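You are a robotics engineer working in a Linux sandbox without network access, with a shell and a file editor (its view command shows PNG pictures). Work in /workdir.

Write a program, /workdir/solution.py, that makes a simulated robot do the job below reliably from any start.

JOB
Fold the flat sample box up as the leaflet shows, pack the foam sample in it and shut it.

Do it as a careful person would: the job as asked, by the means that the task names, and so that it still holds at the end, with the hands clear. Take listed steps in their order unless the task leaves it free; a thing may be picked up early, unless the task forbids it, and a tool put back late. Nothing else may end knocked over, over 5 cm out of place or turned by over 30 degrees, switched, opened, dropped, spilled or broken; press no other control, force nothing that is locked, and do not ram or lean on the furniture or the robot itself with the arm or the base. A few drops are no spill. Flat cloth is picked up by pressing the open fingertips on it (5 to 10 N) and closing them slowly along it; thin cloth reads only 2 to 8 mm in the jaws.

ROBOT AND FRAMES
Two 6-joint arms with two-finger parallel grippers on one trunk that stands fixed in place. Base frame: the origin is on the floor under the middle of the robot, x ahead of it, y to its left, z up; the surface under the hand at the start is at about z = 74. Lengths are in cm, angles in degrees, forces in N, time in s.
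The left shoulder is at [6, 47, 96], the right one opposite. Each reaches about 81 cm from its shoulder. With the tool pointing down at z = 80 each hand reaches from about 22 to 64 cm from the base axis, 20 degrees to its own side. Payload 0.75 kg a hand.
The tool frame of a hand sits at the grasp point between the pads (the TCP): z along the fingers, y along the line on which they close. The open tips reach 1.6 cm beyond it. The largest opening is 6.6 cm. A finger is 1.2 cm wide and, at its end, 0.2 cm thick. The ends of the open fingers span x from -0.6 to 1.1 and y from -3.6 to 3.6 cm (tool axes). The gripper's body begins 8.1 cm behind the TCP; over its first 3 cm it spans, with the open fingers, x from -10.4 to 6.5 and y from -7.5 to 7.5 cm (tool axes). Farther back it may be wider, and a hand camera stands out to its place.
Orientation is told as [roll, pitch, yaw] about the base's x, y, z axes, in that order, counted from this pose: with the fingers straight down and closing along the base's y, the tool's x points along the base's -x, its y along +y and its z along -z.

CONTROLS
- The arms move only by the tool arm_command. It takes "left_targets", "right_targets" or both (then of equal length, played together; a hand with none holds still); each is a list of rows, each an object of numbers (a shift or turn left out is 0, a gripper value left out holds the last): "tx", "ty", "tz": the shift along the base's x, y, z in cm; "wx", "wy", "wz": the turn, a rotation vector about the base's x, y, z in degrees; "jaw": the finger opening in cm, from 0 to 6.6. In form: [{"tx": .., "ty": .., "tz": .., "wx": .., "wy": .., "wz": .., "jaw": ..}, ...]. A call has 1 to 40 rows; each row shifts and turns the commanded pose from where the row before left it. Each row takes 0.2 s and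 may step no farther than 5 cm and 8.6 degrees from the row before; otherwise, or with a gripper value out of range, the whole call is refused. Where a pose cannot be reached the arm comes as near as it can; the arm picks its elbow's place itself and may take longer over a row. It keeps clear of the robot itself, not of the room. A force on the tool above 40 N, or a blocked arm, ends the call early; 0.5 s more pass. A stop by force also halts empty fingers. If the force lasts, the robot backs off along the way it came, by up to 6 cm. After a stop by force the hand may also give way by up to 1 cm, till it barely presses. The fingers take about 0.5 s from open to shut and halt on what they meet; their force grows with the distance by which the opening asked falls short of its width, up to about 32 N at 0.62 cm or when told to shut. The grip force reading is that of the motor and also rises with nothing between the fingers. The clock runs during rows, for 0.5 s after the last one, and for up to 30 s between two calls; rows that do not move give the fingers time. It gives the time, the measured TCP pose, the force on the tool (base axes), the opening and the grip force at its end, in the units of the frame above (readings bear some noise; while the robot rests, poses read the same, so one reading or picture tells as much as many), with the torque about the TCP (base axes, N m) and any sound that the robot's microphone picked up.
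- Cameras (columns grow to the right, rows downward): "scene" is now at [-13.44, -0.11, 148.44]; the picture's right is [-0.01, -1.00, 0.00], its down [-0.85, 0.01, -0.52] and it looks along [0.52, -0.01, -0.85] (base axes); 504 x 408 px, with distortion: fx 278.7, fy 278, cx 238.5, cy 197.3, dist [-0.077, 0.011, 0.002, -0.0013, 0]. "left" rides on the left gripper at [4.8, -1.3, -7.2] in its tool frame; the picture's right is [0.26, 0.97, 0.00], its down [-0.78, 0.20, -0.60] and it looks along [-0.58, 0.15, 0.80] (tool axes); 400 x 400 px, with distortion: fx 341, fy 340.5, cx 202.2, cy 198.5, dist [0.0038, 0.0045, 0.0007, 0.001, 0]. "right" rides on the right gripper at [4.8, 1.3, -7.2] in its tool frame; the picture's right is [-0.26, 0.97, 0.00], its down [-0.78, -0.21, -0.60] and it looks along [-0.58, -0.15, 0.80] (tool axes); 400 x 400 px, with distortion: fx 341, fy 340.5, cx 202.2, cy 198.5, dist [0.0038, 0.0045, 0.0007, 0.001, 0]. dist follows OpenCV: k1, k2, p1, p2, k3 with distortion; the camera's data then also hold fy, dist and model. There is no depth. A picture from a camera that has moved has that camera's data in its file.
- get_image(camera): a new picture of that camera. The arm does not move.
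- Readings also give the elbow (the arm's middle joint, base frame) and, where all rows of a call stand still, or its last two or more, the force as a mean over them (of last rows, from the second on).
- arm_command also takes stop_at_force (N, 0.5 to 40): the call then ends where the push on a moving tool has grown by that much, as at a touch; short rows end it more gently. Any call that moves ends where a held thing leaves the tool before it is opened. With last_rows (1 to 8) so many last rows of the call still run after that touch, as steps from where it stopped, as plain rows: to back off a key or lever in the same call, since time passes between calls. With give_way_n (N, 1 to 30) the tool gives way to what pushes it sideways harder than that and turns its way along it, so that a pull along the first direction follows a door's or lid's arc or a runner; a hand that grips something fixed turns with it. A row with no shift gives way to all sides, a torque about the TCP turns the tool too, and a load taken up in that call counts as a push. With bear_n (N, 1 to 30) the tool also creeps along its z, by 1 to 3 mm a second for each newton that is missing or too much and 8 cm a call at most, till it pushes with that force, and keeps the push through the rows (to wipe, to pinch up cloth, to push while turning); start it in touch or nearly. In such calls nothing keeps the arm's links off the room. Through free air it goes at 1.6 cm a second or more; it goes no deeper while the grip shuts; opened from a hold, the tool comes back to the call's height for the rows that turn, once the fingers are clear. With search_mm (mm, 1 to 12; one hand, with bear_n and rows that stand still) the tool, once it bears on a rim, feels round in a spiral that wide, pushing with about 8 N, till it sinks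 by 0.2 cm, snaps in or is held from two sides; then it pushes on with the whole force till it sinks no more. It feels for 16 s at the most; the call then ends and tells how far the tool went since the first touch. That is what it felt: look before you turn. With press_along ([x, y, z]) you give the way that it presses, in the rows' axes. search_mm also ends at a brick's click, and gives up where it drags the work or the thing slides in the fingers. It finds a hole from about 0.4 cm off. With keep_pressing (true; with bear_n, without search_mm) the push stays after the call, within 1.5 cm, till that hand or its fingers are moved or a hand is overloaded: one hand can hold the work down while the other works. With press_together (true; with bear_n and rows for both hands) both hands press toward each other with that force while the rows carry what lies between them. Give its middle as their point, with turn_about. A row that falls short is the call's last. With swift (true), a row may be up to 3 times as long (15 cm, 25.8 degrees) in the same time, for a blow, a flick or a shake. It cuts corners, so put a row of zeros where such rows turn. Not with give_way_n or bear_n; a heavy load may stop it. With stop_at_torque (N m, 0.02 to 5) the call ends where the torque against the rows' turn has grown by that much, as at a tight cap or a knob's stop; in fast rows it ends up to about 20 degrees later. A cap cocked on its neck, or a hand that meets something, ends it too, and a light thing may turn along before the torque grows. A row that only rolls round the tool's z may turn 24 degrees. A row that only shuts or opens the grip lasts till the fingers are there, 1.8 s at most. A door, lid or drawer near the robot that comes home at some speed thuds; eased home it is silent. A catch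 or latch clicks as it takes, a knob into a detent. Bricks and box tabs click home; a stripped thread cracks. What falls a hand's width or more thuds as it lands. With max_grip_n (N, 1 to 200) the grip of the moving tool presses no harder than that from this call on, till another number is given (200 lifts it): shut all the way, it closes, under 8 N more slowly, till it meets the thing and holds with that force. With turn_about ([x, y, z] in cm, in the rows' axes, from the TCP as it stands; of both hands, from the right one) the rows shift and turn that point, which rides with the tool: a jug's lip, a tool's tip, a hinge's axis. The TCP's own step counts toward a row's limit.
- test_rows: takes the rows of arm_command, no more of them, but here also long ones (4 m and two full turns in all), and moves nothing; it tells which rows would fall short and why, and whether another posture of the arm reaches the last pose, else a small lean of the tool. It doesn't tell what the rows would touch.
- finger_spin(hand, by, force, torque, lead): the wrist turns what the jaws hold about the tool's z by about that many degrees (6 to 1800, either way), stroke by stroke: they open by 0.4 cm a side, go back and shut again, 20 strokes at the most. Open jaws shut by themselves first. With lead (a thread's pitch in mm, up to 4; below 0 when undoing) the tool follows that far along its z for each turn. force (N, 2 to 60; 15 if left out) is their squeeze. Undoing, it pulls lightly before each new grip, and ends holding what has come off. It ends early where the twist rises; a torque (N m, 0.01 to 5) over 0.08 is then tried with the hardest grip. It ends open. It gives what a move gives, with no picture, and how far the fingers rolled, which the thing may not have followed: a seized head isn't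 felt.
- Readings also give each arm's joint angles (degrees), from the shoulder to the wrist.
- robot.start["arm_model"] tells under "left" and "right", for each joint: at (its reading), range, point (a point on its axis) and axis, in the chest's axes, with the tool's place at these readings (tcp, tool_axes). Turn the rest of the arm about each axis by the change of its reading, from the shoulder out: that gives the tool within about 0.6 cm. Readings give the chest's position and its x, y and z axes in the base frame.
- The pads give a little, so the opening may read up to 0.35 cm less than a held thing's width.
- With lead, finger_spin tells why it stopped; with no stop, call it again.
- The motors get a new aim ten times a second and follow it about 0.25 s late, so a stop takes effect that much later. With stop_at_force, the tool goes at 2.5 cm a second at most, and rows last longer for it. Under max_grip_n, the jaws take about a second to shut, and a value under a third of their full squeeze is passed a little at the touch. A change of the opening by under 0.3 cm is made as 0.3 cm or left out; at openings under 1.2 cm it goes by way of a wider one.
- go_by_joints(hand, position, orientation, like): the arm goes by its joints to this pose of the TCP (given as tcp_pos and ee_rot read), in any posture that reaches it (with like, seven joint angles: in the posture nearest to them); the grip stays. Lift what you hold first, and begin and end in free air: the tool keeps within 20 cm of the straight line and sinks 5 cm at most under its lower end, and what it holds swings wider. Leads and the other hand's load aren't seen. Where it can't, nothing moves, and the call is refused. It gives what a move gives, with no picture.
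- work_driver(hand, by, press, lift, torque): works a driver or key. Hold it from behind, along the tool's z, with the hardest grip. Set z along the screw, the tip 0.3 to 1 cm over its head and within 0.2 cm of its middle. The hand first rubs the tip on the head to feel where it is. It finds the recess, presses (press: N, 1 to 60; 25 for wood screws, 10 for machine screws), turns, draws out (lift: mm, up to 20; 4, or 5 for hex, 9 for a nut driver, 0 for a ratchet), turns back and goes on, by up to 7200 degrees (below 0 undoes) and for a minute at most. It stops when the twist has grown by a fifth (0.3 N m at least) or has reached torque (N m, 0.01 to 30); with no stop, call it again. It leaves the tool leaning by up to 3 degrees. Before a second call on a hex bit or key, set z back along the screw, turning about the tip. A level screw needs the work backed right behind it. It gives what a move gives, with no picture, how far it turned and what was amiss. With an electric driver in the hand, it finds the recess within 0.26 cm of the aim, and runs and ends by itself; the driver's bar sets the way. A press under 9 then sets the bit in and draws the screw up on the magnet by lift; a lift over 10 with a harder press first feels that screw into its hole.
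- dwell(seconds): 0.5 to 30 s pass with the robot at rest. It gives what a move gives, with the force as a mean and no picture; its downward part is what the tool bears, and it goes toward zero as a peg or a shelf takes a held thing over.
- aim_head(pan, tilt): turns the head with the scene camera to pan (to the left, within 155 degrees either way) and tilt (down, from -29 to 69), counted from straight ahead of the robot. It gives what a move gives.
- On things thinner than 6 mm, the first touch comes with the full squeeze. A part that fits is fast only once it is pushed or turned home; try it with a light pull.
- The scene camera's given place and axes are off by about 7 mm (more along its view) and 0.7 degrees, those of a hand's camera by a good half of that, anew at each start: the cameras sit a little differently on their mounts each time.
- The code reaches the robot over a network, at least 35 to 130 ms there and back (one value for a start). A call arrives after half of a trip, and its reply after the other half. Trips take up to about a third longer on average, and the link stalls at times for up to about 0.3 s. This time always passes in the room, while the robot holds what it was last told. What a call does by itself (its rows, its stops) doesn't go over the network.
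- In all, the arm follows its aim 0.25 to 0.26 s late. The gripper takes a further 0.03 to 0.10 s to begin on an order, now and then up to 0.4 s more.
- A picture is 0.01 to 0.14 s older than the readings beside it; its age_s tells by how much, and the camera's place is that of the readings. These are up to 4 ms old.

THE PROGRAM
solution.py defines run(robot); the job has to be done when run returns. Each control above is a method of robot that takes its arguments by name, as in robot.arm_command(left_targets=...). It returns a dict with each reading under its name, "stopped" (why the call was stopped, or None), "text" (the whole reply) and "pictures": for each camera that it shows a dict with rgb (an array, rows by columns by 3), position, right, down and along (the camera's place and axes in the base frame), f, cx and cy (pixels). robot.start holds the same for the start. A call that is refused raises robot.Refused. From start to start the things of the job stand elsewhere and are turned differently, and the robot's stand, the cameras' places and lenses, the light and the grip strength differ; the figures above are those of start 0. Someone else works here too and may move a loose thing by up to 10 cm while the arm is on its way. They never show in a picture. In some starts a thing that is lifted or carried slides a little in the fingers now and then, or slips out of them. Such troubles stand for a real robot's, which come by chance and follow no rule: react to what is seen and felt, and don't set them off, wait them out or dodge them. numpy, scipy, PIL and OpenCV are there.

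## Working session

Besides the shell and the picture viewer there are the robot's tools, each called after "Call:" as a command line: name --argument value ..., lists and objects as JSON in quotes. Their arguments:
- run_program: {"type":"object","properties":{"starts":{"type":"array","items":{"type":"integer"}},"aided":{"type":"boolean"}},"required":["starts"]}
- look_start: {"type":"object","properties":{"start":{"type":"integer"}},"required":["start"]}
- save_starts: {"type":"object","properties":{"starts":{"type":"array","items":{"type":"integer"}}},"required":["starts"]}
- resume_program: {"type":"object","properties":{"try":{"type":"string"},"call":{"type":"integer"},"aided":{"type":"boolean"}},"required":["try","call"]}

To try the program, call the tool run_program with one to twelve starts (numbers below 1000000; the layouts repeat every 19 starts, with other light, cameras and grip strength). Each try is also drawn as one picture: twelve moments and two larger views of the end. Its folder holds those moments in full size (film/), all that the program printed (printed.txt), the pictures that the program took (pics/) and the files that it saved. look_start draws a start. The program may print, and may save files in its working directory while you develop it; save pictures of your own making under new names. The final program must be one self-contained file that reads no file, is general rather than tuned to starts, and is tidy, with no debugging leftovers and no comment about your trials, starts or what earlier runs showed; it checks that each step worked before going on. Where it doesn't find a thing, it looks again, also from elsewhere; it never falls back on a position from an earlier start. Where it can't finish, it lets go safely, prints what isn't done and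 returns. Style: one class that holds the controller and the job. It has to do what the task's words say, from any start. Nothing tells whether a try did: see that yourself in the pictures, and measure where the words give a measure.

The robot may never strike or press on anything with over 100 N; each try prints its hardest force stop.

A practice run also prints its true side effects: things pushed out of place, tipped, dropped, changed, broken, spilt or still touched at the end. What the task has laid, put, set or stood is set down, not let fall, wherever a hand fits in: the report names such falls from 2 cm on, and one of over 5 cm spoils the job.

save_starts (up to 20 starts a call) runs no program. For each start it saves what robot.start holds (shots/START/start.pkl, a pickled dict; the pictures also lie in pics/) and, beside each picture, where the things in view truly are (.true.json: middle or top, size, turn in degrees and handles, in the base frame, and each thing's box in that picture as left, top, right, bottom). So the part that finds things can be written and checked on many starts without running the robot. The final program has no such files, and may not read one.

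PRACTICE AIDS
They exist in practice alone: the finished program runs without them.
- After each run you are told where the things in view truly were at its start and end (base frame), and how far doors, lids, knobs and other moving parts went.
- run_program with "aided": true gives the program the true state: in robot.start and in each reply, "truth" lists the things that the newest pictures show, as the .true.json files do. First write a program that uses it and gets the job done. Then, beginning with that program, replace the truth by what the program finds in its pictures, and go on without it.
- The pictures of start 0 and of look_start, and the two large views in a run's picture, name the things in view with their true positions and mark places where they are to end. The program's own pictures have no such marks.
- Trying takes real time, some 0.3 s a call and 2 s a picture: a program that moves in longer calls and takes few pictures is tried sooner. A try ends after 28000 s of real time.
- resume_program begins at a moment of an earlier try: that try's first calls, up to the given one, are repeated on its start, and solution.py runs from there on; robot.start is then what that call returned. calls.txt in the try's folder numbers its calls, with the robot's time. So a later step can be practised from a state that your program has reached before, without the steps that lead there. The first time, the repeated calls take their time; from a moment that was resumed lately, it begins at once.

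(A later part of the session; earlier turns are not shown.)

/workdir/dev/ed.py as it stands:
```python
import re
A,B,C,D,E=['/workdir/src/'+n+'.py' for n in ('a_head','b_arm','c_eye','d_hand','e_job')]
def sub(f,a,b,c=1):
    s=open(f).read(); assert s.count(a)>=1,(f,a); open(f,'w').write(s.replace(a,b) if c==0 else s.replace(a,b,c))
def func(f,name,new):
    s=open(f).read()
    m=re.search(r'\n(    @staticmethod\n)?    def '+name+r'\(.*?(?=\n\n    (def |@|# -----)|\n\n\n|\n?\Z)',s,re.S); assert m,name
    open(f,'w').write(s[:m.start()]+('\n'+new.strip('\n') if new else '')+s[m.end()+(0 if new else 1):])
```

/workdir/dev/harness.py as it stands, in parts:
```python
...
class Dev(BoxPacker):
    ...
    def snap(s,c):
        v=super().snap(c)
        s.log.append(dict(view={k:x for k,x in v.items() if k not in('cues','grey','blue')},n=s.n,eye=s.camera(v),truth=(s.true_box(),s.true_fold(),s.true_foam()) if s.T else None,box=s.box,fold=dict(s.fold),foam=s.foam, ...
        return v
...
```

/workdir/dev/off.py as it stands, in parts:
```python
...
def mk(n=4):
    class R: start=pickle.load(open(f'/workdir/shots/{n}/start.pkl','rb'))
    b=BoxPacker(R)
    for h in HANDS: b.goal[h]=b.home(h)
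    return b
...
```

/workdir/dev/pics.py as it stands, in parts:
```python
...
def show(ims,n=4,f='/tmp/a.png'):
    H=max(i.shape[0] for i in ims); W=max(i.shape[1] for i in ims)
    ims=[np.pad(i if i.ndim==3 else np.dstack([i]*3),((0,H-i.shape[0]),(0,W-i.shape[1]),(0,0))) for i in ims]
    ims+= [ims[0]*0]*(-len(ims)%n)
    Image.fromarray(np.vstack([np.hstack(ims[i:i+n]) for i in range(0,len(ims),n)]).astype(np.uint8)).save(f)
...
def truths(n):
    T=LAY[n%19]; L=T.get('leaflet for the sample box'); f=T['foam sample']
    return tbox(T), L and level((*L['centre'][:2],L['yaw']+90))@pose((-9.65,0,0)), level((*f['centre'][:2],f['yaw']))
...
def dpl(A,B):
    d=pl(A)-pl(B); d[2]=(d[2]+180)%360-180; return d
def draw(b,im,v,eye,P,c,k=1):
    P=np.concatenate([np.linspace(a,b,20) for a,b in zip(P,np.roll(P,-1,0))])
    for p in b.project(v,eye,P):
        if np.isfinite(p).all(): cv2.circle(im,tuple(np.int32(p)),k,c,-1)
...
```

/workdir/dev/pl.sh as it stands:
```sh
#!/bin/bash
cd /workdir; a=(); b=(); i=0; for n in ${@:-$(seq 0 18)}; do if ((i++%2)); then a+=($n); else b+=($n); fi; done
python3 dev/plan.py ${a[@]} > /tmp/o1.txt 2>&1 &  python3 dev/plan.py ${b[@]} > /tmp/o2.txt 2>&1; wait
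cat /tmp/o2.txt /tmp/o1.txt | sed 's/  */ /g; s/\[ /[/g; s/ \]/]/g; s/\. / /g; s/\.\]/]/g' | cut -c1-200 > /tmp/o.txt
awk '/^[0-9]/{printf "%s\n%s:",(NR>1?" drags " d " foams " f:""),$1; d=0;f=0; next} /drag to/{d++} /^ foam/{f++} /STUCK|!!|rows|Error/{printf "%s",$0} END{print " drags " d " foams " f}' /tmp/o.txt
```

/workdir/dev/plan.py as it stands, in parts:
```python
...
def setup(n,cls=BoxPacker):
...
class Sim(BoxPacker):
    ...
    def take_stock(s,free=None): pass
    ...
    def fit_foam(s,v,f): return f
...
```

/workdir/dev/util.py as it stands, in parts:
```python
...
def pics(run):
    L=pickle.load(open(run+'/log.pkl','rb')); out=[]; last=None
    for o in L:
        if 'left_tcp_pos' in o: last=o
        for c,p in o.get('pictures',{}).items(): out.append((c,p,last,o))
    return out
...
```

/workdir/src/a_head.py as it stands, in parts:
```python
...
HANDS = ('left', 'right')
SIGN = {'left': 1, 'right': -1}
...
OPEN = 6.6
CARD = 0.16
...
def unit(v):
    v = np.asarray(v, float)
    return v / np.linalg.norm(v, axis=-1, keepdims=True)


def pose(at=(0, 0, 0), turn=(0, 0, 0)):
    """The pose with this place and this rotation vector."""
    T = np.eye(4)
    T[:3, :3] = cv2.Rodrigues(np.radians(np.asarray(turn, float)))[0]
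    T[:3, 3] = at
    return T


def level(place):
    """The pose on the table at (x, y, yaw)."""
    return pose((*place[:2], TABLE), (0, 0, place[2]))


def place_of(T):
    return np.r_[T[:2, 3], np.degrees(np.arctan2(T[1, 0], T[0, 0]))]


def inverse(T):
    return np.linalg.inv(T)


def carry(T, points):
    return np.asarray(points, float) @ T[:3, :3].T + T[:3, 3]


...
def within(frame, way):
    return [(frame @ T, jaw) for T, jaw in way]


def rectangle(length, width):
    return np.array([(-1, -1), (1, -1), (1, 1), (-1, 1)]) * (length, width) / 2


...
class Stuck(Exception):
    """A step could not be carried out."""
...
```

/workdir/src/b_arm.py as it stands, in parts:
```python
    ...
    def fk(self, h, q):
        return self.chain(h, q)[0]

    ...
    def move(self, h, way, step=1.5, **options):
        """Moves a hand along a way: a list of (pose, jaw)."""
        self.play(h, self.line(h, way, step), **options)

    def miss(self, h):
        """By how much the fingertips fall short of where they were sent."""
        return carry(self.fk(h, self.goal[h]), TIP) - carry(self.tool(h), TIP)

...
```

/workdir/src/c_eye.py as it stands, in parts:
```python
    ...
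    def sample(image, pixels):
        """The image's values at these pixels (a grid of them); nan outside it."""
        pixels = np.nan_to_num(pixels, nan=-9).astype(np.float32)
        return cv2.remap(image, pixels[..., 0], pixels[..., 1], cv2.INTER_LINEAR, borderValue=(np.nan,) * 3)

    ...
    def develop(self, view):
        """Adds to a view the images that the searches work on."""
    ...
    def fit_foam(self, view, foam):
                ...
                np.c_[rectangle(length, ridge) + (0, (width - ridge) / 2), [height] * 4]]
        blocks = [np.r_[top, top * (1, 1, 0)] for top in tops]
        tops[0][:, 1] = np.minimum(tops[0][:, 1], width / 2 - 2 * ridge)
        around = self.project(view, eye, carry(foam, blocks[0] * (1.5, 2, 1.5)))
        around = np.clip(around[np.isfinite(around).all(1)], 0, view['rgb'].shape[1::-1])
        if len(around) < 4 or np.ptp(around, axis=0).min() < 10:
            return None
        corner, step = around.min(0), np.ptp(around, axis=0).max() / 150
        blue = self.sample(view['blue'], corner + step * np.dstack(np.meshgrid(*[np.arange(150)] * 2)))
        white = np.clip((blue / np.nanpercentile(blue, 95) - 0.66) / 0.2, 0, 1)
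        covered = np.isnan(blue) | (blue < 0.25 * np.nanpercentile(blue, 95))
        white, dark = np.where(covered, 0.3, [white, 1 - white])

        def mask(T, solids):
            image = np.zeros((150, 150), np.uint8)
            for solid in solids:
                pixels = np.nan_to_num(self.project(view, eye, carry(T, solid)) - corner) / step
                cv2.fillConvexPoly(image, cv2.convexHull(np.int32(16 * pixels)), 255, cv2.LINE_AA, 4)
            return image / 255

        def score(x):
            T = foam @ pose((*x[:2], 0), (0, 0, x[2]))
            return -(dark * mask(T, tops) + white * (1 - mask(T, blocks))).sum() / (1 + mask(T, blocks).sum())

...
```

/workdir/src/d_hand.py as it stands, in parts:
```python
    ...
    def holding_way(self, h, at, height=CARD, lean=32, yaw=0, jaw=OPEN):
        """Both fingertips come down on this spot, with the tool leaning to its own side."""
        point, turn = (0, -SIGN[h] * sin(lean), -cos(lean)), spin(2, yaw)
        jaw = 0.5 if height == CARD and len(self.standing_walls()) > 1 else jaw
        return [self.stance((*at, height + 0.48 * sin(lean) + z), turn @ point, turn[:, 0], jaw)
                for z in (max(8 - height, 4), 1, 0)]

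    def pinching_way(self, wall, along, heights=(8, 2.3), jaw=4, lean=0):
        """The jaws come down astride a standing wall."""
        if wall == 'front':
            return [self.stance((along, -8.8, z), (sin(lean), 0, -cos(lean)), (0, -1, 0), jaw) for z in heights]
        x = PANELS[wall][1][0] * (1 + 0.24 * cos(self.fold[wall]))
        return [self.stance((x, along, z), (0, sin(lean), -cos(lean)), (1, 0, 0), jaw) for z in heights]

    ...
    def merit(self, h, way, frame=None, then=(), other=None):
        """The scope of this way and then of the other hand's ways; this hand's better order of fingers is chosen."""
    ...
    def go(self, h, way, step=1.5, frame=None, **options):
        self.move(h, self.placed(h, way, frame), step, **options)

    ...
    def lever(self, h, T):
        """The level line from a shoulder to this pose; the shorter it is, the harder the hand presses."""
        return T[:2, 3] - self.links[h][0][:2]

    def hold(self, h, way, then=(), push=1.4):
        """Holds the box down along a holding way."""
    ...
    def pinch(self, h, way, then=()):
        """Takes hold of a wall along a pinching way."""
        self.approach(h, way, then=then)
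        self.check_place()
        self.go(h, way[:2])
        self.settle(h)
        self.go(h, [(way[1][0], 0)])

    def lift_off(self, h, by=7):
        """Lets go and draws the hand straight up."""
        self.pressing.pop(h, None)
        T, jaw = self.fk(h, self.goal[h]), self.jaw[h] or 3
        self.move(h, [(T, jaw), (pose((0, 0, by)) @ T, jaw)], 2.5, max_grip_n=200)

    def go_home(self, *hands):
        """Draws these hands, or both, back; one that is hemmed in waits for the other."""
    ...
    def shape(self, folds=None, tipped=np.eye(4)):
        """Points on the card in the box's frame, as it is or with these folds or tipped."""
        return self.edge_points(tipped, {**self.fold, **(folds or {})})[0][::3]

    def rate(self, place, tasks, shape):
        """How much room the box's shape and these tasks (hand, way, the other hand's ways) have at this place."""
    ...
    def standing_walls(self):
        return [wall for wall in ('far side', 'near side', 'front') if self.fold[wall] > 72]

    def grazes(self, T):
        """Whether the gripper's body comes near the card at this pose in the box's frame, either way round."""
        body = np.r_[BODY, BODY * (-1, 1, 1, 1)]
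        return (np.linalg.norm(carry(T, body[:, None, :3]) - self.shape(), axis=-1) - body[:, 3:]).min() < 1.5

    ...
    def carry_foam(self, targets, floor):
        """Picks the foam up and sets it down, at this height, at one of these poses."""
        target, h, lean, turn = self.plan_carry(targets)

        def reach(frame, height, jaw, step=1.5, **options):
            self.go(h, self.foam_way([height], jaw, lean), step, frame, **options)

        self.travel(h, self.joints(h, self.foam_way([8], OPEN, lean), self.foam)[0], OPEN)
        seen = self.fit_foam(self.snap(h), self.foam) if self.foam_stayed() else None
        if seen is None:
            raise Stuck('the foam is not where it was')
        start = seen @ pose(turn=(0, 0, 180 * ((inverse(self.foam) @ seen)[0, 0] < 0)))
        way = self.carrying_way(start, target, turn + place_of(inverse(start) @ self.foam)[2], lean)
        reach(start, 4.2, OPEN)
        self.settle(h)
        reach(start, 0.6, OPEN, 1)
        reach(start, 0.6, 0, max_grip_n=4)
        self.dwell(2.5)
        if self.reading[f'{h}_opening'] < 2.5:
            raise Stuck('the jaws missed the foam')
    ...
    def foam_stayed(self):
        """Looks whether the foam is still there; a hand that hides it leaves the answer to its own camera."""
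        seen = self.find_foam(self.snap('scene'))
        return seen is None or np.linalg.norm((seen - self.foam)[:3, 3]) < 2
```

```bash
cd /workdir && cat > /tmp/e1.py <<'EOF'
exec(open('/workdir/dev/ed.py').read())
func(D,'drag','''
    def plan_drag(self, place):
        """The best (grip, way, shift) to slide the box to or toward this place, or None.

        It is taken by a wall that stands or, if it need not turn, by pressing on its floor.
        """
        here, back, walls = place_of(self.box), inverse(self.box), self.standing_walls()
        grips = {(h, wall, along, lean): self.pinching_way(wall, along, lean=lean)
                 for h, wall, along, lean in itertools.product(HANDS, walls, (0, 5, -5), (0, 20, -20, 35, -35))}
        grips = {key: way for key, way in grips.items() if not self.grazes(way[-1][0])}
        for h, y, lean, yaw in itertools.product(HANDS, (4, 0) if walls else (4, 11, 0, -6, -11), (30, 12, -15), (0, -35, 35)):
            grips[h, 'floor', y, lean, yaw] = self.holding_way(h, (0, y * SIGN[h]), CARD, lean, yaw)
        best, plan = -np.inf, None
        for slide, turn in ((1, 1), (0.6, 1), (0.3, 1), (0, 1), (0.6, 0.6), (0.3, 0.3), (1, 0), (0.6, 0), (0.3, 0)):
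            step = (place - here) * (slide, slide, turn)
            gain = 1 - np.linalg.norm(here + step - place) / np.linalg.norm(here - place)
            stations = [back @ level(here + f * step) for f in (0.25, 0.5, 0.75, 1)]
            room = min(self.rate(here + f * step, [], self.shape()) + 1 for f in (0.5, 1))
            for key, way in grips.items():
                h, pinched = key[0], key[1] in walls
                if gain < 0.02 or pinched != (turn > 0):
                    continue
                worth = gain - 1.5 * self.bad_grips.count(key)
                if not pinched:
                    # Fingertips that press dig in unless they trail, the more so as they go away from their shoulder.
                    T = self.box @ way[-1][0]
                    worth -= 3 * max(0, unit(step[:2]) @ (T[:2, 2] + 0.4 * unit(self.lever(h, T))))
                    worth -= 0.1 * max(0, 44 - np.linalg.norm(self.lever(h, T)))
                if worth + 2.2 > best:
                    way = way + [(B @ way[-1][0], 0 if pinched else way[-1][1]) for B in stations] + within(stations[-1], way[:1])
                    if (merit := self.merit(h, way)) > 0.2 and min(merit, room, 2.2) + worth > best:
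                        best, plan = min(merit, room, 2.2) + worth, (key, way, stations[-1])
        return plan

    def drag(self, place):
        """Slides the box to or toward this place; where no hand reaches it for that, nearer to the robot first."""
        plan = self.plan_drag(place) or self.plan_drag(place_of(self.box) - (5, 2, 0))
        if plan is None:
            raise Stuck('the box cannot be moved')
        key, way, shift = plan
        h, start, aim = key[0], self.box, self.box @ shift
        if key[1] == 'floor':
            self.hold(h, way, push=0.8)
        else:
            self.pinch(h, way)
        self.bad_grips.append(key)
        self.go(h, way[-5:-1], 1)
        self.move(h, [(pose(self.miss(h) * (1, 1, 0)) @ self.fk(h, self.goal[h]), self.jaw[h])])
        self.box = aim
        self.lift_off(h)
        self.go_home()
        self.take_stock()
        if np.linalg.norm((self.box - aim)[:2, 3]) < 1 + np.linalg.norm((start - aim)[:2, 3]) / 2:
            self.bad_grips.pop()
''')
EOF
python3 /tmp/e1.py; cat dev/off.py | head -20; cat > /tmp/d43.py <<'EOF'
import sys; sys.argv=['x']
exec(open('/workdir/dev/plan.py').read().split("if __name__")[0])
c=pickle.load(open('runs/085_start43/ck_raise_sides2.pkl','rb'))
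b=setup(5,Sim); lim=b.limits; b.__dict__.update(c); b.limits=lim; b.mishaps=[]
for st in (b.raise_sides,b.fold_ears,b.fold_front,b.prepare_lid,b.pack_foam,b.shut_lid): st()
EOF
python3 /tmp/d43.py
```

```text
import sys,pickle,glob,types,numpy as np
np.set_printoptions(precision=1,suppress=True,linewidth=220)
src=''.join(open(f).read() for f in sorted(glob.glob('/workdir/src/[a-y]_*.py')))
exec(compile(src,'src','exec'),globals())
def mk(n=4):
    class R: start=pickle.load(open(f'/workdir/shots/{n}/start.pkl','rb'))
    b=BoxPacker(R)
    for h in HANDS: b.goal[h]=b.home(h)
    return b
def fmap(b,f,xs=range(27,43,2),ys=range(-12,17,4),yaws=(-10,0,10,20,30)):
    print('      '+'   '.join(f'yaw {w:3d} y={ys[0]}..{ys[-1]}'.ljust(3*len(ys)) for w in yaws))
    for x in xs:
        row=[]
        for w in yaws:
            s=''
            for y in ys:
                b.box=pose((x,y,TABLE),(0,0,w))
                for h in HANDS: b.goal[h]=b.home(h)
                m=f(); s+='  .' if m<0 else f'{min(m,9):3.0f}'
            row.append(s)
    drag to [41.2  0.  31. ] got [34.4 -2.7 15.6]
    drag to [41.2  0.  31. ] got [38.5 -1.1 31. ]
    drag to [41.2  0.  31. ] got [41.2  0.  31. ]
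    arranged ('left', 4.5, 5) [41.2  0.  31. ] rate 3.5 3s
    arranged ('near back ear', 2) [41.2  0.  31. ] rate 3.2 0s
    drag to [33.1  1.5  4. ] got [36.4  0.9  4. ]
    arranged ('near front ear', 2) [36.4  0.9  4. ] rate 2.7 1s
    drag to [33.1  1.5  4. ] got [33.1  1.5  4. ]
    arranged ('far back ear', 2) [33.1  1.5  4. ] rate 3.5 0s
    drag to [36.2  2.5  0. ] got [36.2  2.5 -0. ]
    arranged front [36.2  2.5 -0. ] rate 1.7 4s
    arranged lid [36.2  2.5 -0. ] rate 2.0 0s
    drag to [40.   1.2 33. ] got [40.   1.2 33. ]
    arranged lid [40.   1.2 33. ] rate 3.5 1s
    drag to [36.2  2.2  4. ] got [36.2  2.3  4. ]
    arranged lid [36.2  2.3  4. ] rate 3.5 0s
    arranged 20 [36.2  2.3  4. ] rate 3.5 0s
    foam [  58.4  -25.8 -135. ] -> [36.2  2.5  4. ]
    arranged shut [36.2  2.3  4. ] rate 3.0 0s
```

```bash
cd /workdir && cat > /tmp/e2.py <<'EOF'
exec(open('/workdir/dev/ed.py').read())
sub(D,"""        if plan is None:
            raise Stuck('the box cannot be moved')""","""        if plan is None:
            self.mishaps.append(place)
            raise Stuck('the box cannot be moved')""")
EOF
python3 /tmp/e2.py; ls -la /tmp/foamviews.pkl; cat > /tmp/ft.py <<'EOF'
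exec(open('/workdir/dev/pics.py').read())
V=pickle.load(open('/tmp/foamviews.pkl','rb'))
b=mk(0); ims=[]
for r,v,n,m,off,g,t,eye in V:
    b.mount[v['name']]=m; b.offset=off
    f=b.fit_foam(v,g)
    e=None if f is None else dpl(f,t)
    if e is not None: e[2]=(e[2]+90)%180-90
    print(r,n,v['name'],e, dpl(g,t))
    if f is None or len(ims)<0: ims+= [v['rgb'],np.uint8(255*v['grey']),np.uint8(v['blue'])]
show(ims[:12],3)
EOF
python3 /tmp/ft.py
```

```text
-rw-r--r-- 1 agent agent 169346726 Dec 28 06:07 /tmp/foamviews.pkl
082_start1/ 51 right [-0.2  3.1  2. ] [   0.3    0.7 -179.9]
082_start12 45 right [0.7 0.1 0.4] [   0.8    0.1 -179.2]
082_start12 112 right [ 0.7 -1.6  0.4] [   0.4    0.2 -180. ]
082_start13 83 right [-0.5 -0.4 -0.9] [ -0.3  -0.2 179.5]
082_start13 365 right [-0.1 -0.7  0.4] [  -0.5   -0.2 -179.6]
082_start8/ 45 right [-0.   0.1  0.6] [ -0.5   0.2 179.9]
082_start8/ 409 right [-0.1  0.1 -0.4] [ -0.3   0.3 178.9]
083_start20 46 right [0.3 0.7 1. ] [   0.3    0.9 -179.8]
083_start27 45 right [-0.1  0.1  0.6] [ -0.5   0.3 178.8]
083_start27 444 right [-0.3  0.3 -0.4] [ -0.2   0.5 177. ]
083_start31 44 right [0.7 0.2 0.4] [  0.8   0.1 179.2]
083_start31 103 right [ 0.8  0.3 -0.2] [  0.7   0.2 179.4]
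083_start35 43 right [-0.2 -0.1 -1. ] [ -0.1   0.2 179. ]
083_start35 441 right [-0.   0.  -1.1] [ -0.6   0.4 179.6]
084_start39 45 right [0.4 0.9 0.6] [   0.2    0.9 -179.8]
084_start39 396 right [ 0.5  0.3 -0.1] [   0.2    1.2 -179. ]
084_start41 44 right [-0.1 -0.1 -1.6] [  -0.4    0.1 -179.8]
084_start41 122 right [-0.3  0.3  0. ] [ -0.7   0.4 179.2]
084_start41 197 right [-0.2  0.  -0.4] [  -0.9    0.2 -180. ]
084_start41 578 right [-0.7 -0.4 -1.5] [  -1.     0.3 -179.2]
084_start43 46 right [ 0.2  0.2 -0.1] [   0.1    0.1 -179.8]
084_start50 44 right [0.7 0.2 0.8] [  0.8   0.1 179.2]
084_start50 115 right [ 0.7  0.1 -0.4] [  0.5   0.4 179.2]
084_start50 489 right [ 0.5 -0.1 -0.4] [   0.5    0.4 -180. ]
085_start38 47 right [-0.   0.2 -0.3] [ -0.    0.2 179.4]
085_start38 150 right [0.  0.4 1.4] [  -0.1    0.3 -179.4]
085_start38 483 right [-0.   0.3 -0.1] [  -0.     0.5 -179.4]
085_start40 81 right [-0.8 -0.1  0. ] [ -0.6  -0.3 179.2]
085_start40 403 right None [  -0.6   -0.1 -179.5]
085_start40 409 right None [  -0.6   -0.1 -179.5]
085_start40 426 right None [  -0.6   -0.1 -179.5]
085_start40 432 right None [  -0.6   -0.1 -179.5]
085_start42 71 right [-1.1 -0.3 -1.6] [  -0.8    0.  -179.8]
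085_start42 423 right [-0.7 -0.3 -1.5] [ -1.    0.2 180. ]
085_start43 46 right [ 0.1  0.1 -0.5] [  0.1   0.1 179.5]
085_start44 45 right [-0.3 -0.4 -1. ] [  0.1  -0.4 179. ]
085_start44 107 right [-0.3 -0.6 -1.5] [ -0.2  -0.1 179.6]
085_start44 140 right [ 0.7 -0.1  9.1] [ -0.4  -0.2 179.8]
085_start44 205 right [-0.2 -0.9 -1.5] [ -0.1  -0.5 179.2]
085_start44 510 right [ 1.3 -0.4 -0.4] [ -0.3  -0.2 179.6]
085_start45 45 right [ 0.3  0.5 -0.2] [   0.1    0.5 -179.5]
085_start45 332 right [0.6 0.8 1. ] [  -0.1    0.9 -179. ]
085_start47 45 right [-0.2 -0.3 -1.1] [   0.    -0.1 -179.6]
085_start47 443 right [-0.1 -0.2 -1.1] [  -0.1   -0.  -180. ]
085_start48 44 right [0.1 1.8 0.6] [   0.2    0.7 -179.4]
085_start48 335 right [0.7 0.7 3.4] [  -0.1    1.  -178.9]
```

View /tmp/a.png

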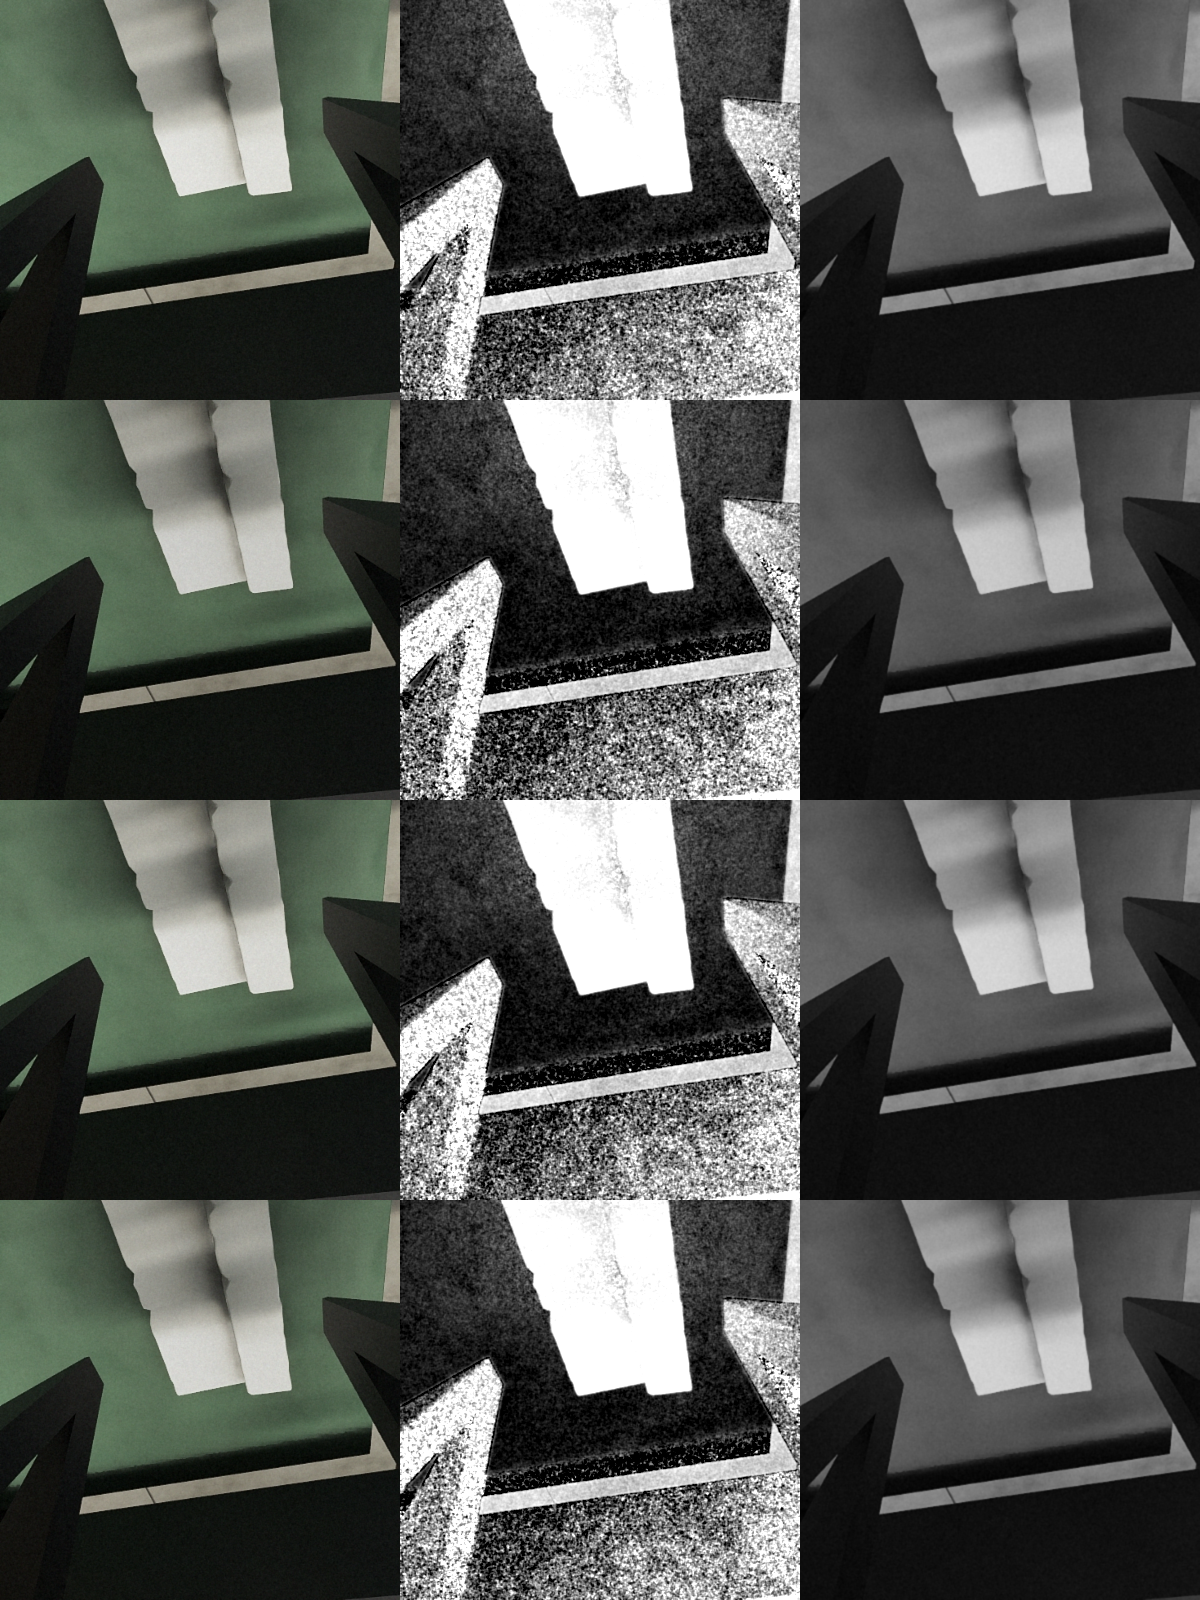

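```bash
cd /workdir && cat > /tmp/e3.py <<'EOF'
exec(open('/workdir/dev/ed.py').read())
sub(C,"""        blue = self.sample(view['blue'], corner + step * np.dstack(np.meshgrid(*[np.arange(150)] * 2)))
        white = np.clip((blue / np.nanpercentile(blue, 95) - 0.66) / 0.2, 0, 1)
        covered = np.isnan(blue) | (blue < 0.25 * np.nanpercentile(blue, 95))
        white, dark = np.where(covered, 0.3, [white, 1 - white])
""","""        grid = corner + step * np.dstack(np.meshgrid(*[np.arange(150)] * 2))
        blue = self.sample(view['blue'], grid)
        blue /= np.nanpercentile(blue, 95)
        white = np.clip((blue - 0.66) / 0.2, 0, 1)
        if view['name'] in HANDS:    # It may lie in the hand's shadow, but its colour shows well from so near.
            white, tops = np.clip((self.sample(view['grey'], grid) - 0.5) / 0.3, 0, 1), blocks
        white, dark = np.where(np.isnan(blue) | (blue < 0.25), 0.3, [white, 1 - white])
""")
EOF
python3 /tmp/e3.py; python3 /tmp/ft.py
```

```text
082_start1/ 51 right [ 0.2  0.2 -1.8] [   0.3    0.7 -179.9]
082_start12 45 right [0.8 0.1 1.1] [   0.8    0.1 -179.2]
082_start12 112 right [ 0.7 -1.7  0.4] [   0.4    0.2 -180. ]
082_start13 83 right [-0.5 -0.4 -0.1] [ -0.3  -0.2 179.5]
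082_start13 365 right [-0.2 -0.7 -0.4] [  -0.5   -0.2 -179.6]
082_start8/ 45 right [-0.2  0.2 -0.1] [ -0.5   0.2 179.9]
082_start8/ 409 right [-0.2  0.1  0.4] [ -0.3   0.3 178.9]
083_start20 46 right [0.3 0.6 1. ] [   0.3    0.9 -179.8]
083_start27 45 right [-0.2  0.1 -0.1] [ -0.5   0.3 178.8]
083_start27 444 right [-0.4  0.3  0. ] [ -0.2   0.5 177. ]
083_start31 44 right [0.7 0.1 0.8] [  0.8   0.1 179.2]
083_start31 103 right [ 0.9 -1.3  0.1] [  0.7   0.2 179.4]
083_start35 43 right [-0.2 -0.1 -0.6] [ -0.1   0.2 179. ]
083_start35 441 right [-0.   0.  -0.8] [ -0.6   0.4 179.6]
084_start39 45 right [0.4 0.8 1. ] [   0.2    0.9 -179.8]
084_start39 396 right [0.5 0.4 0.2] [   0.2    1.2 -179. ]
084_start41 44 right [-0.1 -0.1 -0.9] [  -0.4    0.1 -179.8]
084_start41 122 right [-0.3  0.2  0. ] [ -0.7   0.4 179.2]
084_start41 197 right [-0.2  0.1 -0.8] [  -0.9    0.2 -180. ]
084_start41 578 right None [  -1.     0.3 -179.2]
084_start43 46 right [ 0.2  0.  -0.9] [   0.1    0.1 -179.8]
084_start50 44 right [0.7 0.2 0.8] [  0.8   0.1 179.2]
084_start50 115 right [0.7 0.  0. ] [  0.5   0.4 179.2]
084_start50 489 right [2.  2.  5.6] [   0.5    0.4 -180. ]
085_start38 47 right [-0.   0.2 -0.3] [ -0.    0.2 179.4]
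085_start38 150 right [0.  0.4 1.4] [  -0.1    0.3 -179.4]
085_start38 483 right [-0.   0.3  0.2] [  -0.     0.5 -179.4]
085_start40 81 right [-0.7 -0.2 -0.4] [ -0.6  -0.3 179.2]
085_start40 403 right [-0.6 -0.2 -0.2] [  -0.6   -0.1 -179.5]
085_start40 409 right [-0.6 -0.1 -0.2] [  -0.6   -0.1 -179.5]
085_start40 426 right [-0.6 -0.1  0.1] [  -0.6   -0.1 -179.5]
085_start40 432 right [-0.7 -0.1 -0.6] [  -0.6   -0.1 -179.5]
085_start42 71 right [-1.  -0.3 -0.9] [  -0.8    0.  -179.8]
085_start42 423 right [-0.9 -0.2 -1.1] [ -1.    0.2 180. ]
085_start43 46 right [ 0.1 -0.  -1.3] [  0.1   0.1 179.5]
085_start44 45 right [-0.3 -0.4 -0.6] [  0.1  -0.4 179. ]
085_start44 107 right [-0.3 -0.6 -1.1] [ -0.2  -0.1 179.6]
085_start44 140 right [ 0.7 -0.4  1.6] [ -0.4  -0.2 179.8]
085_start44 205 right [-0.1 -0.9 -0.8] [ -0.1  -0.5 179.2]
085_start44 510 right [ 0.6 -0.4  4.1] [ -0.3  -0.2 179.6]
085_start45 45 right [0.4 0.5 0.5] [   0.1    0.5 -179.5]
085_start45 332 right [0.6 0.8 0.6] [  -0.1    0.9 -179. ]
085_start47 45 right [-0.2 -0.3 -0.8] [   0.    -0.1 -179.6]
085_start47 443 right [-0.1 -0.1 -0.8] [  -0.1   -0.  -180. ]
085_start48 44 right [ 0.2  0.2 -0.1] [   0.2    0.7 -179.4]
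085_start48 335 right [0.7 0.6 1.5] [  -0.1    1.  -178.9]
```

```bash
cd /workdir && cat > /tmp/ft.py <<'EOF'
exec(open('/workdir/dev/pics.py').read())
V=pickle.load(open('/tmp/foamviews.pkl','rb'))
b=mk(0); ims=[]
for r,v,n,m,off,g,t,eye in V:
    b.mount[v['name']]=m; b.offset=off
    f=b.fit_foam(v,g)
    e=None if f is None else dpl(f,t)
    if e is not None: e[2]=(e[2]+90)%180-90
    if f is None or abs(e[:2]).max()>1.1 or abs(e[2])>3 or abs(dpl(f,g)[:2]).max()>0.8:
        print(r,n,v['name'],e, dpl(g,t))
        im=v['rgb'].copy()
        for T,c in ((f,(255,0,0)),(t,(0,0,255))):
            if T is not None: draw(b,im,v,eye,carry(T,np.c_[rectangle(11,5.6),[2]*4]),c)
        ims+= [im,np.uint8(255*v['grey'])]
show(ims[:16],4)
EOF
python3 /tmp/ft.py
```

```text
082_start12 112 right [ 0.7 -1.7  0.4] [   0.4    0.2 -180. ]
083_start31 103 right [ 0.9 -1.3  0.1] [  0.7   0.2 179.4]
084_start39 396 right [0.5 0.4 0.2] [   0.2    1.2 -179. ]
084_start41 578 right None [  -1.     0.3 -179.2]
084_start50 489 right [2.  2.  5.6] [   0.5    0.4 -180. ]
085_start44 140 right [ 0.7 -0.4  1.6] [ -0.4  -0.2 179.8]
085_start44 510 right [ 0.6 -0.4  4.1] [ -0.3  -0.2 179.6]
```

View /tmp/a.png

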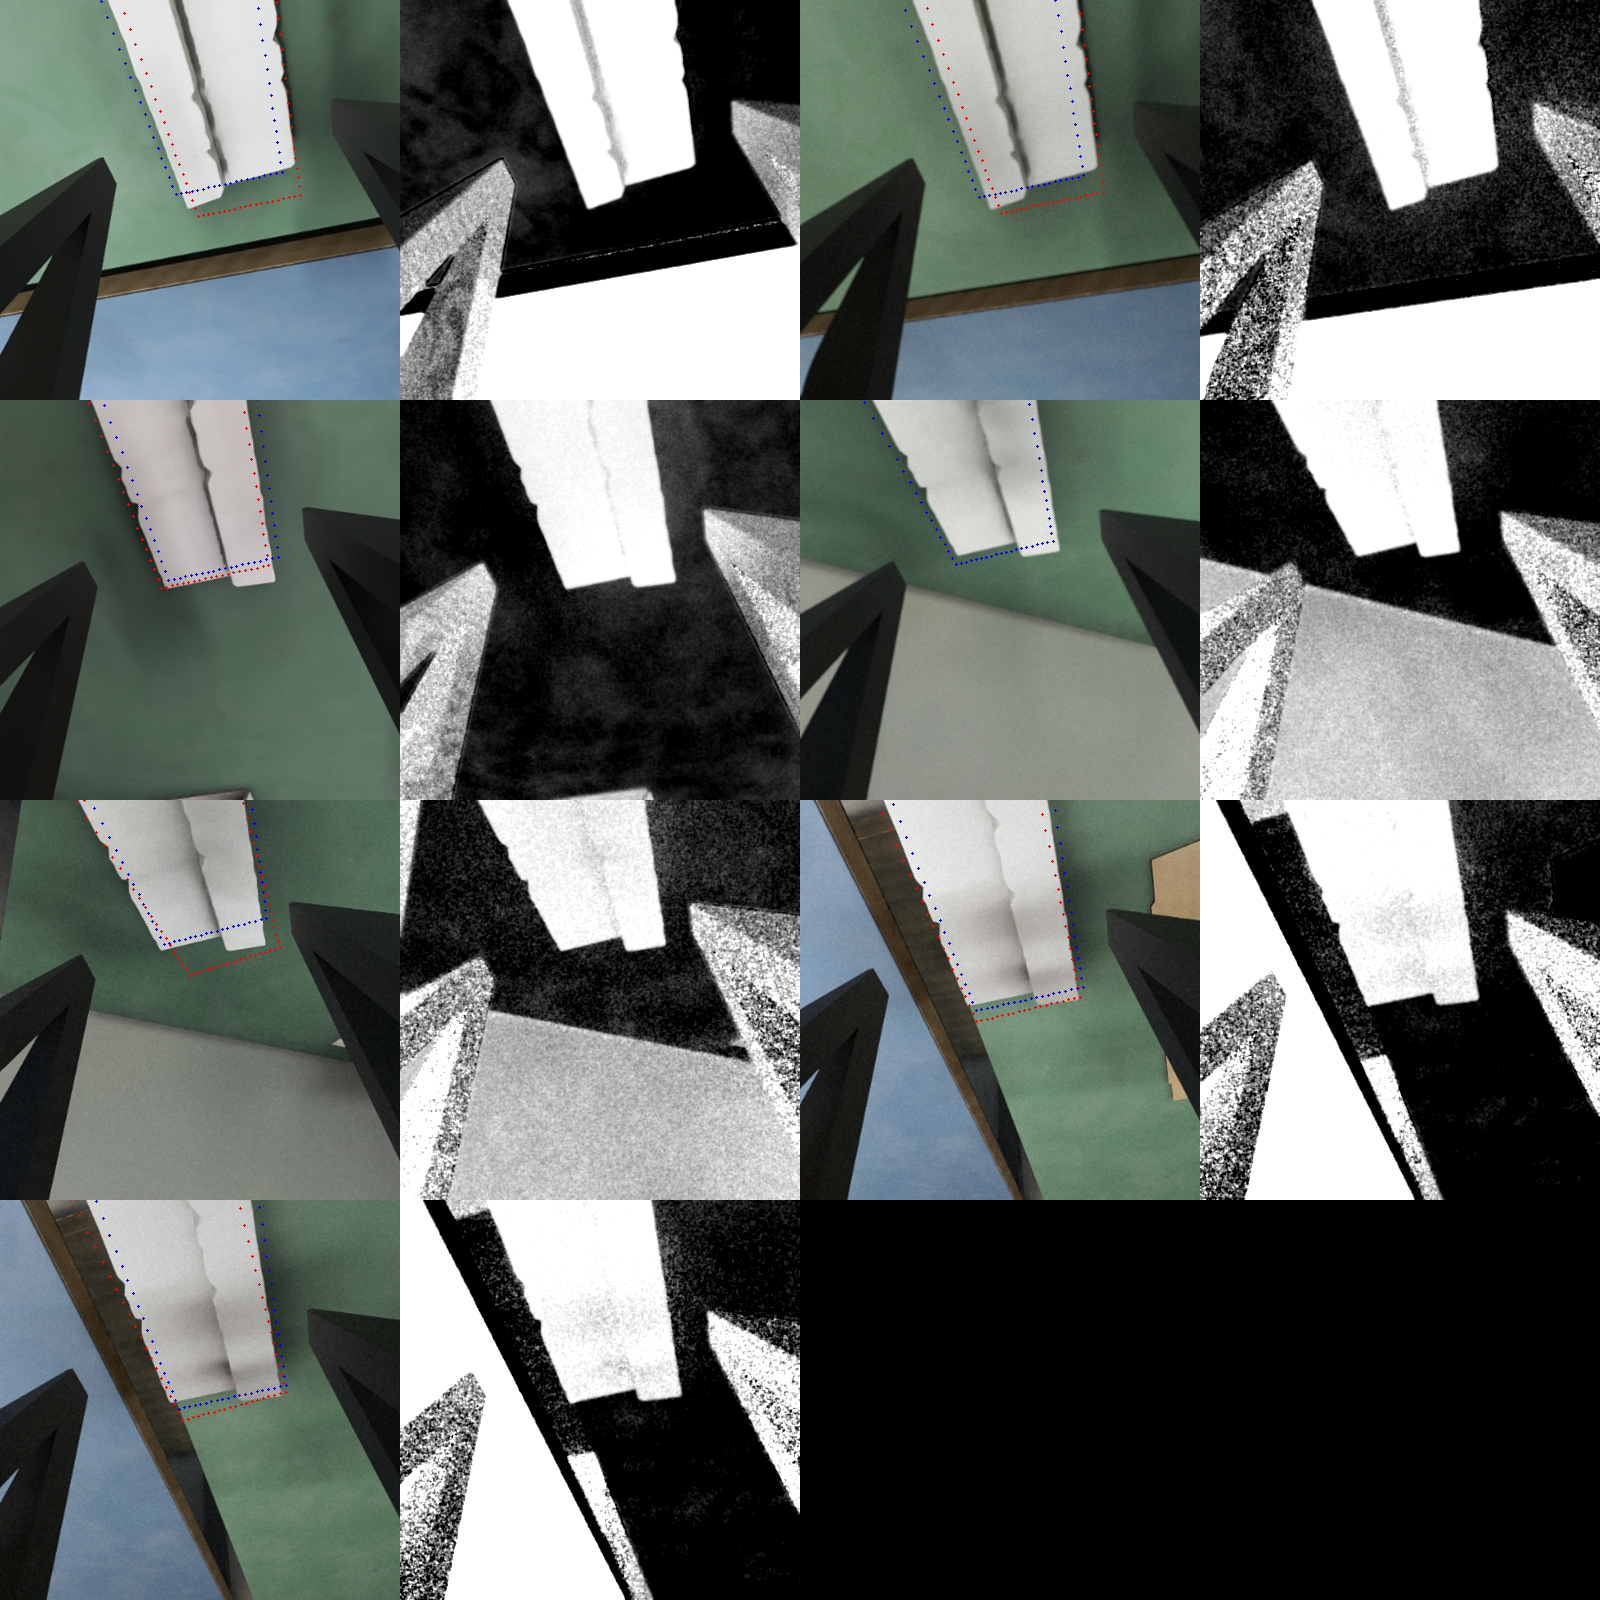

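```bash
cd /workdir && cat > /tmp/fs.py <<'EOF'
exec(open('/workdir/dev/pics.py').read())
import sys
E=[];miss=0
for f in sorted(glob.glob('/workdir/runs/08[45]*/log.pkl')):
    L=pickle.load(open(f,'rb')); b=mk(int(f.split('start')[1].split('/')[0].split('_')[0])%19)
    c=pickle.load(open(f.replace('log.pkl','ck_raise_sides.pkl'),'rb')); b.table,b.leaflet=c['table'],c['leaflet']
    S=[l for l in L if l['view']['name']=='scene' and l['n']>42 and 'foam sample' in l['fresh']]
    for l in S[::6]:
        v=b.develop(dict(l['view'])); b.mount['scene']=l['mount']; t=l['truth'][2]
        g=b.fit_foam(v,t@pose((.5,-.4,0),(0,0,4)))
        if g is None: miss+=1; continue
        e=dpl(g,t); e[2]=(e[2]+90)%180-90; E.append(e)
E=np.abs(E); print(len(E),miss,np.percentile(E,[50,90,97,100],axis=0).round(2).tolist())
EOF
python3 /tmp/fs.py; cat > /tmp/e4.py <<'EOF'
exec(open('/workdir/dev/ed.py').read())
sub(C,"""(1 - mask(T, blocks))).sum() / (1 + mask(T, blocks).sum())""","""(1 - mask(T, blocks))).sum()""")
EOF
python3 /tmp/e4.py; python3 /tmp/fs.py; python3 /tmp/ft.py 2>&1 | tail
```

```text
100 21 [[0.3, 0.28, 0.62], [0.89, 1.03, 1.25], [1.02, 1.19, 2.51], [1.29, 1.19, 11.5]]
102 19 [[0.26, 0.27, 0.62], [0.89, 1.03, 1.25], [1.01, 1.19, 2.86], [1.95, 1.19, 11.5]]
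084_start39 396 right [0.5 0.3 0.2] [   0.2    1.2 -179. ]
085_start48 335 right [0.7 0.6 1.1] [  -0.1    1.  -178.9]
```

```bash
cd /workdir && grep -c "foam None" runs/08[45]*/out.txt; cat > /tmp/e5.py <<'EOF'
exec(open('/workdir/dev/ed.py').read())
sub(D,"""        seen = self.fit_foam(self.snap(h), self.foam) if self.foam_stayed() else None
        if seen is None:
            raise Stuck('the foam is not where it was')
""","""        if not self.foam_stayed():
            raise Stuck('the foam has moved')
        for height in (8, 6, 10):
            if height != 8:
                reach(self.foam, height, OPEN)
            if (seen := self.fit_foam(self.snap(h), self.foam)) is not None:
                break
        else:
            raise Stuck('the foam is not where it was')
""")
EOF
python3 /tmp/e5.py; time dev/pl.sh
```

```text
runs/084_start39/out.txt:0
runs/084_start41/out.txt:0
runs/084_start43/out.txt:0
runs/084_start50/out.txt:0
runs/085_start38/out.txt:0
runs/085_start40/out.txt:0
runs/085_start42/out.txt:0
runs/085_start43/out.txt:0
runs/085_start44/out.txt:0
runs/085_start45/out.txt:0
runs/085_start47/out.txt:0
runs/085_start48/out.txt:0

0: rows 3079 drags 9 foams 3
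2: rows 2777 drags 6 foams 2
4: rows 2522 drags 4 foams 2
6: rows 3174 drags 9 foams 3
8: rows 3156 drags 8 foams 2
10: rows 2654 drags 5 foams 2
12: rows 3167 drags 9 foams 2
14: rows 2743 drags 7 foams 2
16: rows 2893 drags 7 foams 2
18: rows 2601 drags 5 foams 2
1: rows 2584 drags 5 foams 2
3: rows 3422 drags 11 foams 4
5: STUCK raise_sides there is no room to work ['<module>:48', 'raise_sides:1533', 'raise_side:1565', 'arrange:40', 'arrange:1293'] drags 4 foams 9
7: rows 2612 drags 5 foams 2
9: rows 2831 drags 7 foams 2
11: rows 2801 drags 6 foams 2
13: rows 2753 drags 6 foams 2
15: rows 2663 drags 6 foams 2
17: rows 2593 drags 5 foams 2
real	3m33.885s
user	6m12.761s
sys	0m0.956s
```

```bash
cd /workdir && grep -A22 '^5 ' /tmp/o.txt; grep -A32 '^3 ' /tmp/o.txt
```

```text
5 [32 28.4 -6] table [45 27 -1] leaflet [51.7 32 -5] foam [38.2 -4.1 107]
 foam [38.2 -4.1 107] -> [59 -26 180]
 drag to [31.9 -1.5 -6] got [31.9 10.5 -6]
 drag to [31.9 -1.5 -6] got [31.9 -1.5 -6]
 arranged ('right', -4.5, 5) [31.9 -1.5 -6] rate 3.5 4s
 drag to [38.8 -1.2 17] got [36 -1.4 17]
 drag to [38.8 -1.2 17] got [38.8 -1.2 17]
 arranged ('left', 4, 0, 14) [38.8 -1.2 17] rate 3.5 5s
 foam [59 -26 180] -> [59 -29 180]
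 foam [59 -29 180] -> [59 -29 180]
 foam [59 -29 180] -> [59 -29 180]
 foam [59 -29 180] -> [59 -29 180]
 foam [59 -29 180] -> [59 -29 180]
 foam [59 -29 180] -> [59 -29 180]
 foam [59 -29 180] -> [59 -29 180]
 foam [59 -29 180] -> [59 -29 180]
 STUCK raise_sides there is no room to work ['<module>:48', 'raise_sides:1533', 'raise_side:1565', 'arrange:40', 'arrange:1293']
7 [34.3 19 17] table [46.5 25 3] leaflet [55.5 31.7 7] foam [37.7 -7.3 -173]
 foam [37.7 -7.3 -173] -> [59 -26 -90]
 arranged ('left', 4.5, 12) [34.3 19 17] rate 2.7 1s
 drag to [40 2.5 11] got [40 2.5 11]
 arranged ('left', 4, 20, 0) [40 2.5 11] rate 3.5 2s
 drag to [41.9 2.2 7] got [41.9 2.3 7]
3 [32.1 6.4 14] table [43 14 0] leaflet [50.2 8.6 -2] foam [33.4 -19.2 -160]
 foam [33.4 -19.2 -160] -> [53 -29 -90]
 drag to [29.4 2.5 14] got [29.4 2.5 14]
 arranged ('left', 4.5, 5) [29.4 2.5 14] rate 3.5 4s
 foam [53 -29 -90] -> [59 -32 -135]
 drag to [37.5 -9 17] got [37.5 -9 14]
 drag to [37.5 -9 17] got [37.5 -9 17]
 arranged ('left', 4, 20, 14) [37.5 -9 17] rate 1.8 13s
 foam [59 -32 -135] -> [59 -38 -135]
 drag to [39.4 -19 41] got [39.4 -19 17]
 arranged ('right', -4.5, 12) [39.4 -19 17] rate 2.4 5s
 drag to [33.1 1.5 4] got [35.6 -6.7 9.2]
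 arranged ('near front ear', 2) [35.6 -6.7 9.2] rate 2.5 2s
 drag to [33.1 1.5 4] got [33.1 1.5 9.2]
 arranged ('far back ear', 2) [33.1 1.5 9.2] rate 3.5 2s
 drag to [31.9 -2.5 0] got [31.9 -2.5 -0]
 arranged ('far front ear', 2) [31.9 -2.5 -0] rate 3.5 1s
 drag to [36.2 1.5 2] got [36.2 1.5 0]
 drag to [36.2 1.5 2] got [36.2 1.5 2]
 arranged ('near back ear', 2) [36.2 1.5 2] rate 2.2 2s
 arranged front [36.2 1.5 2] rate 1.1 4s
 arranged lid [36.2 1.5 2] rate 2.3 0s
 drag to [36.2 3.5 19] got [36.2 3.5 19]
 arranged lid [36.2 3.5 19] rate 2.1 2s
 drag to [36.2 2.2 4] got [36.3 2.3 4]
 arranged lid [36.3 2.3 4] rate 3.5 1s
 arranged 20 [36.3 2.3 4] rate 3.5 0s
 foam [59 -38 -135] -> [36.2 2.5 -176]
 arranged shut [36.3 2.3 4] rate 2.7 0s
 rows 3422
5 [32 28.4 -6] table [45 27 -1] leaflet [51.7 32 -5] foam [38.2 -4.1 107]
 foam [38.2 -4.1 107] -> [59 -26 180]
 drag to [31.9 -1.5 -6] got [31.9 10.5 -6]
```

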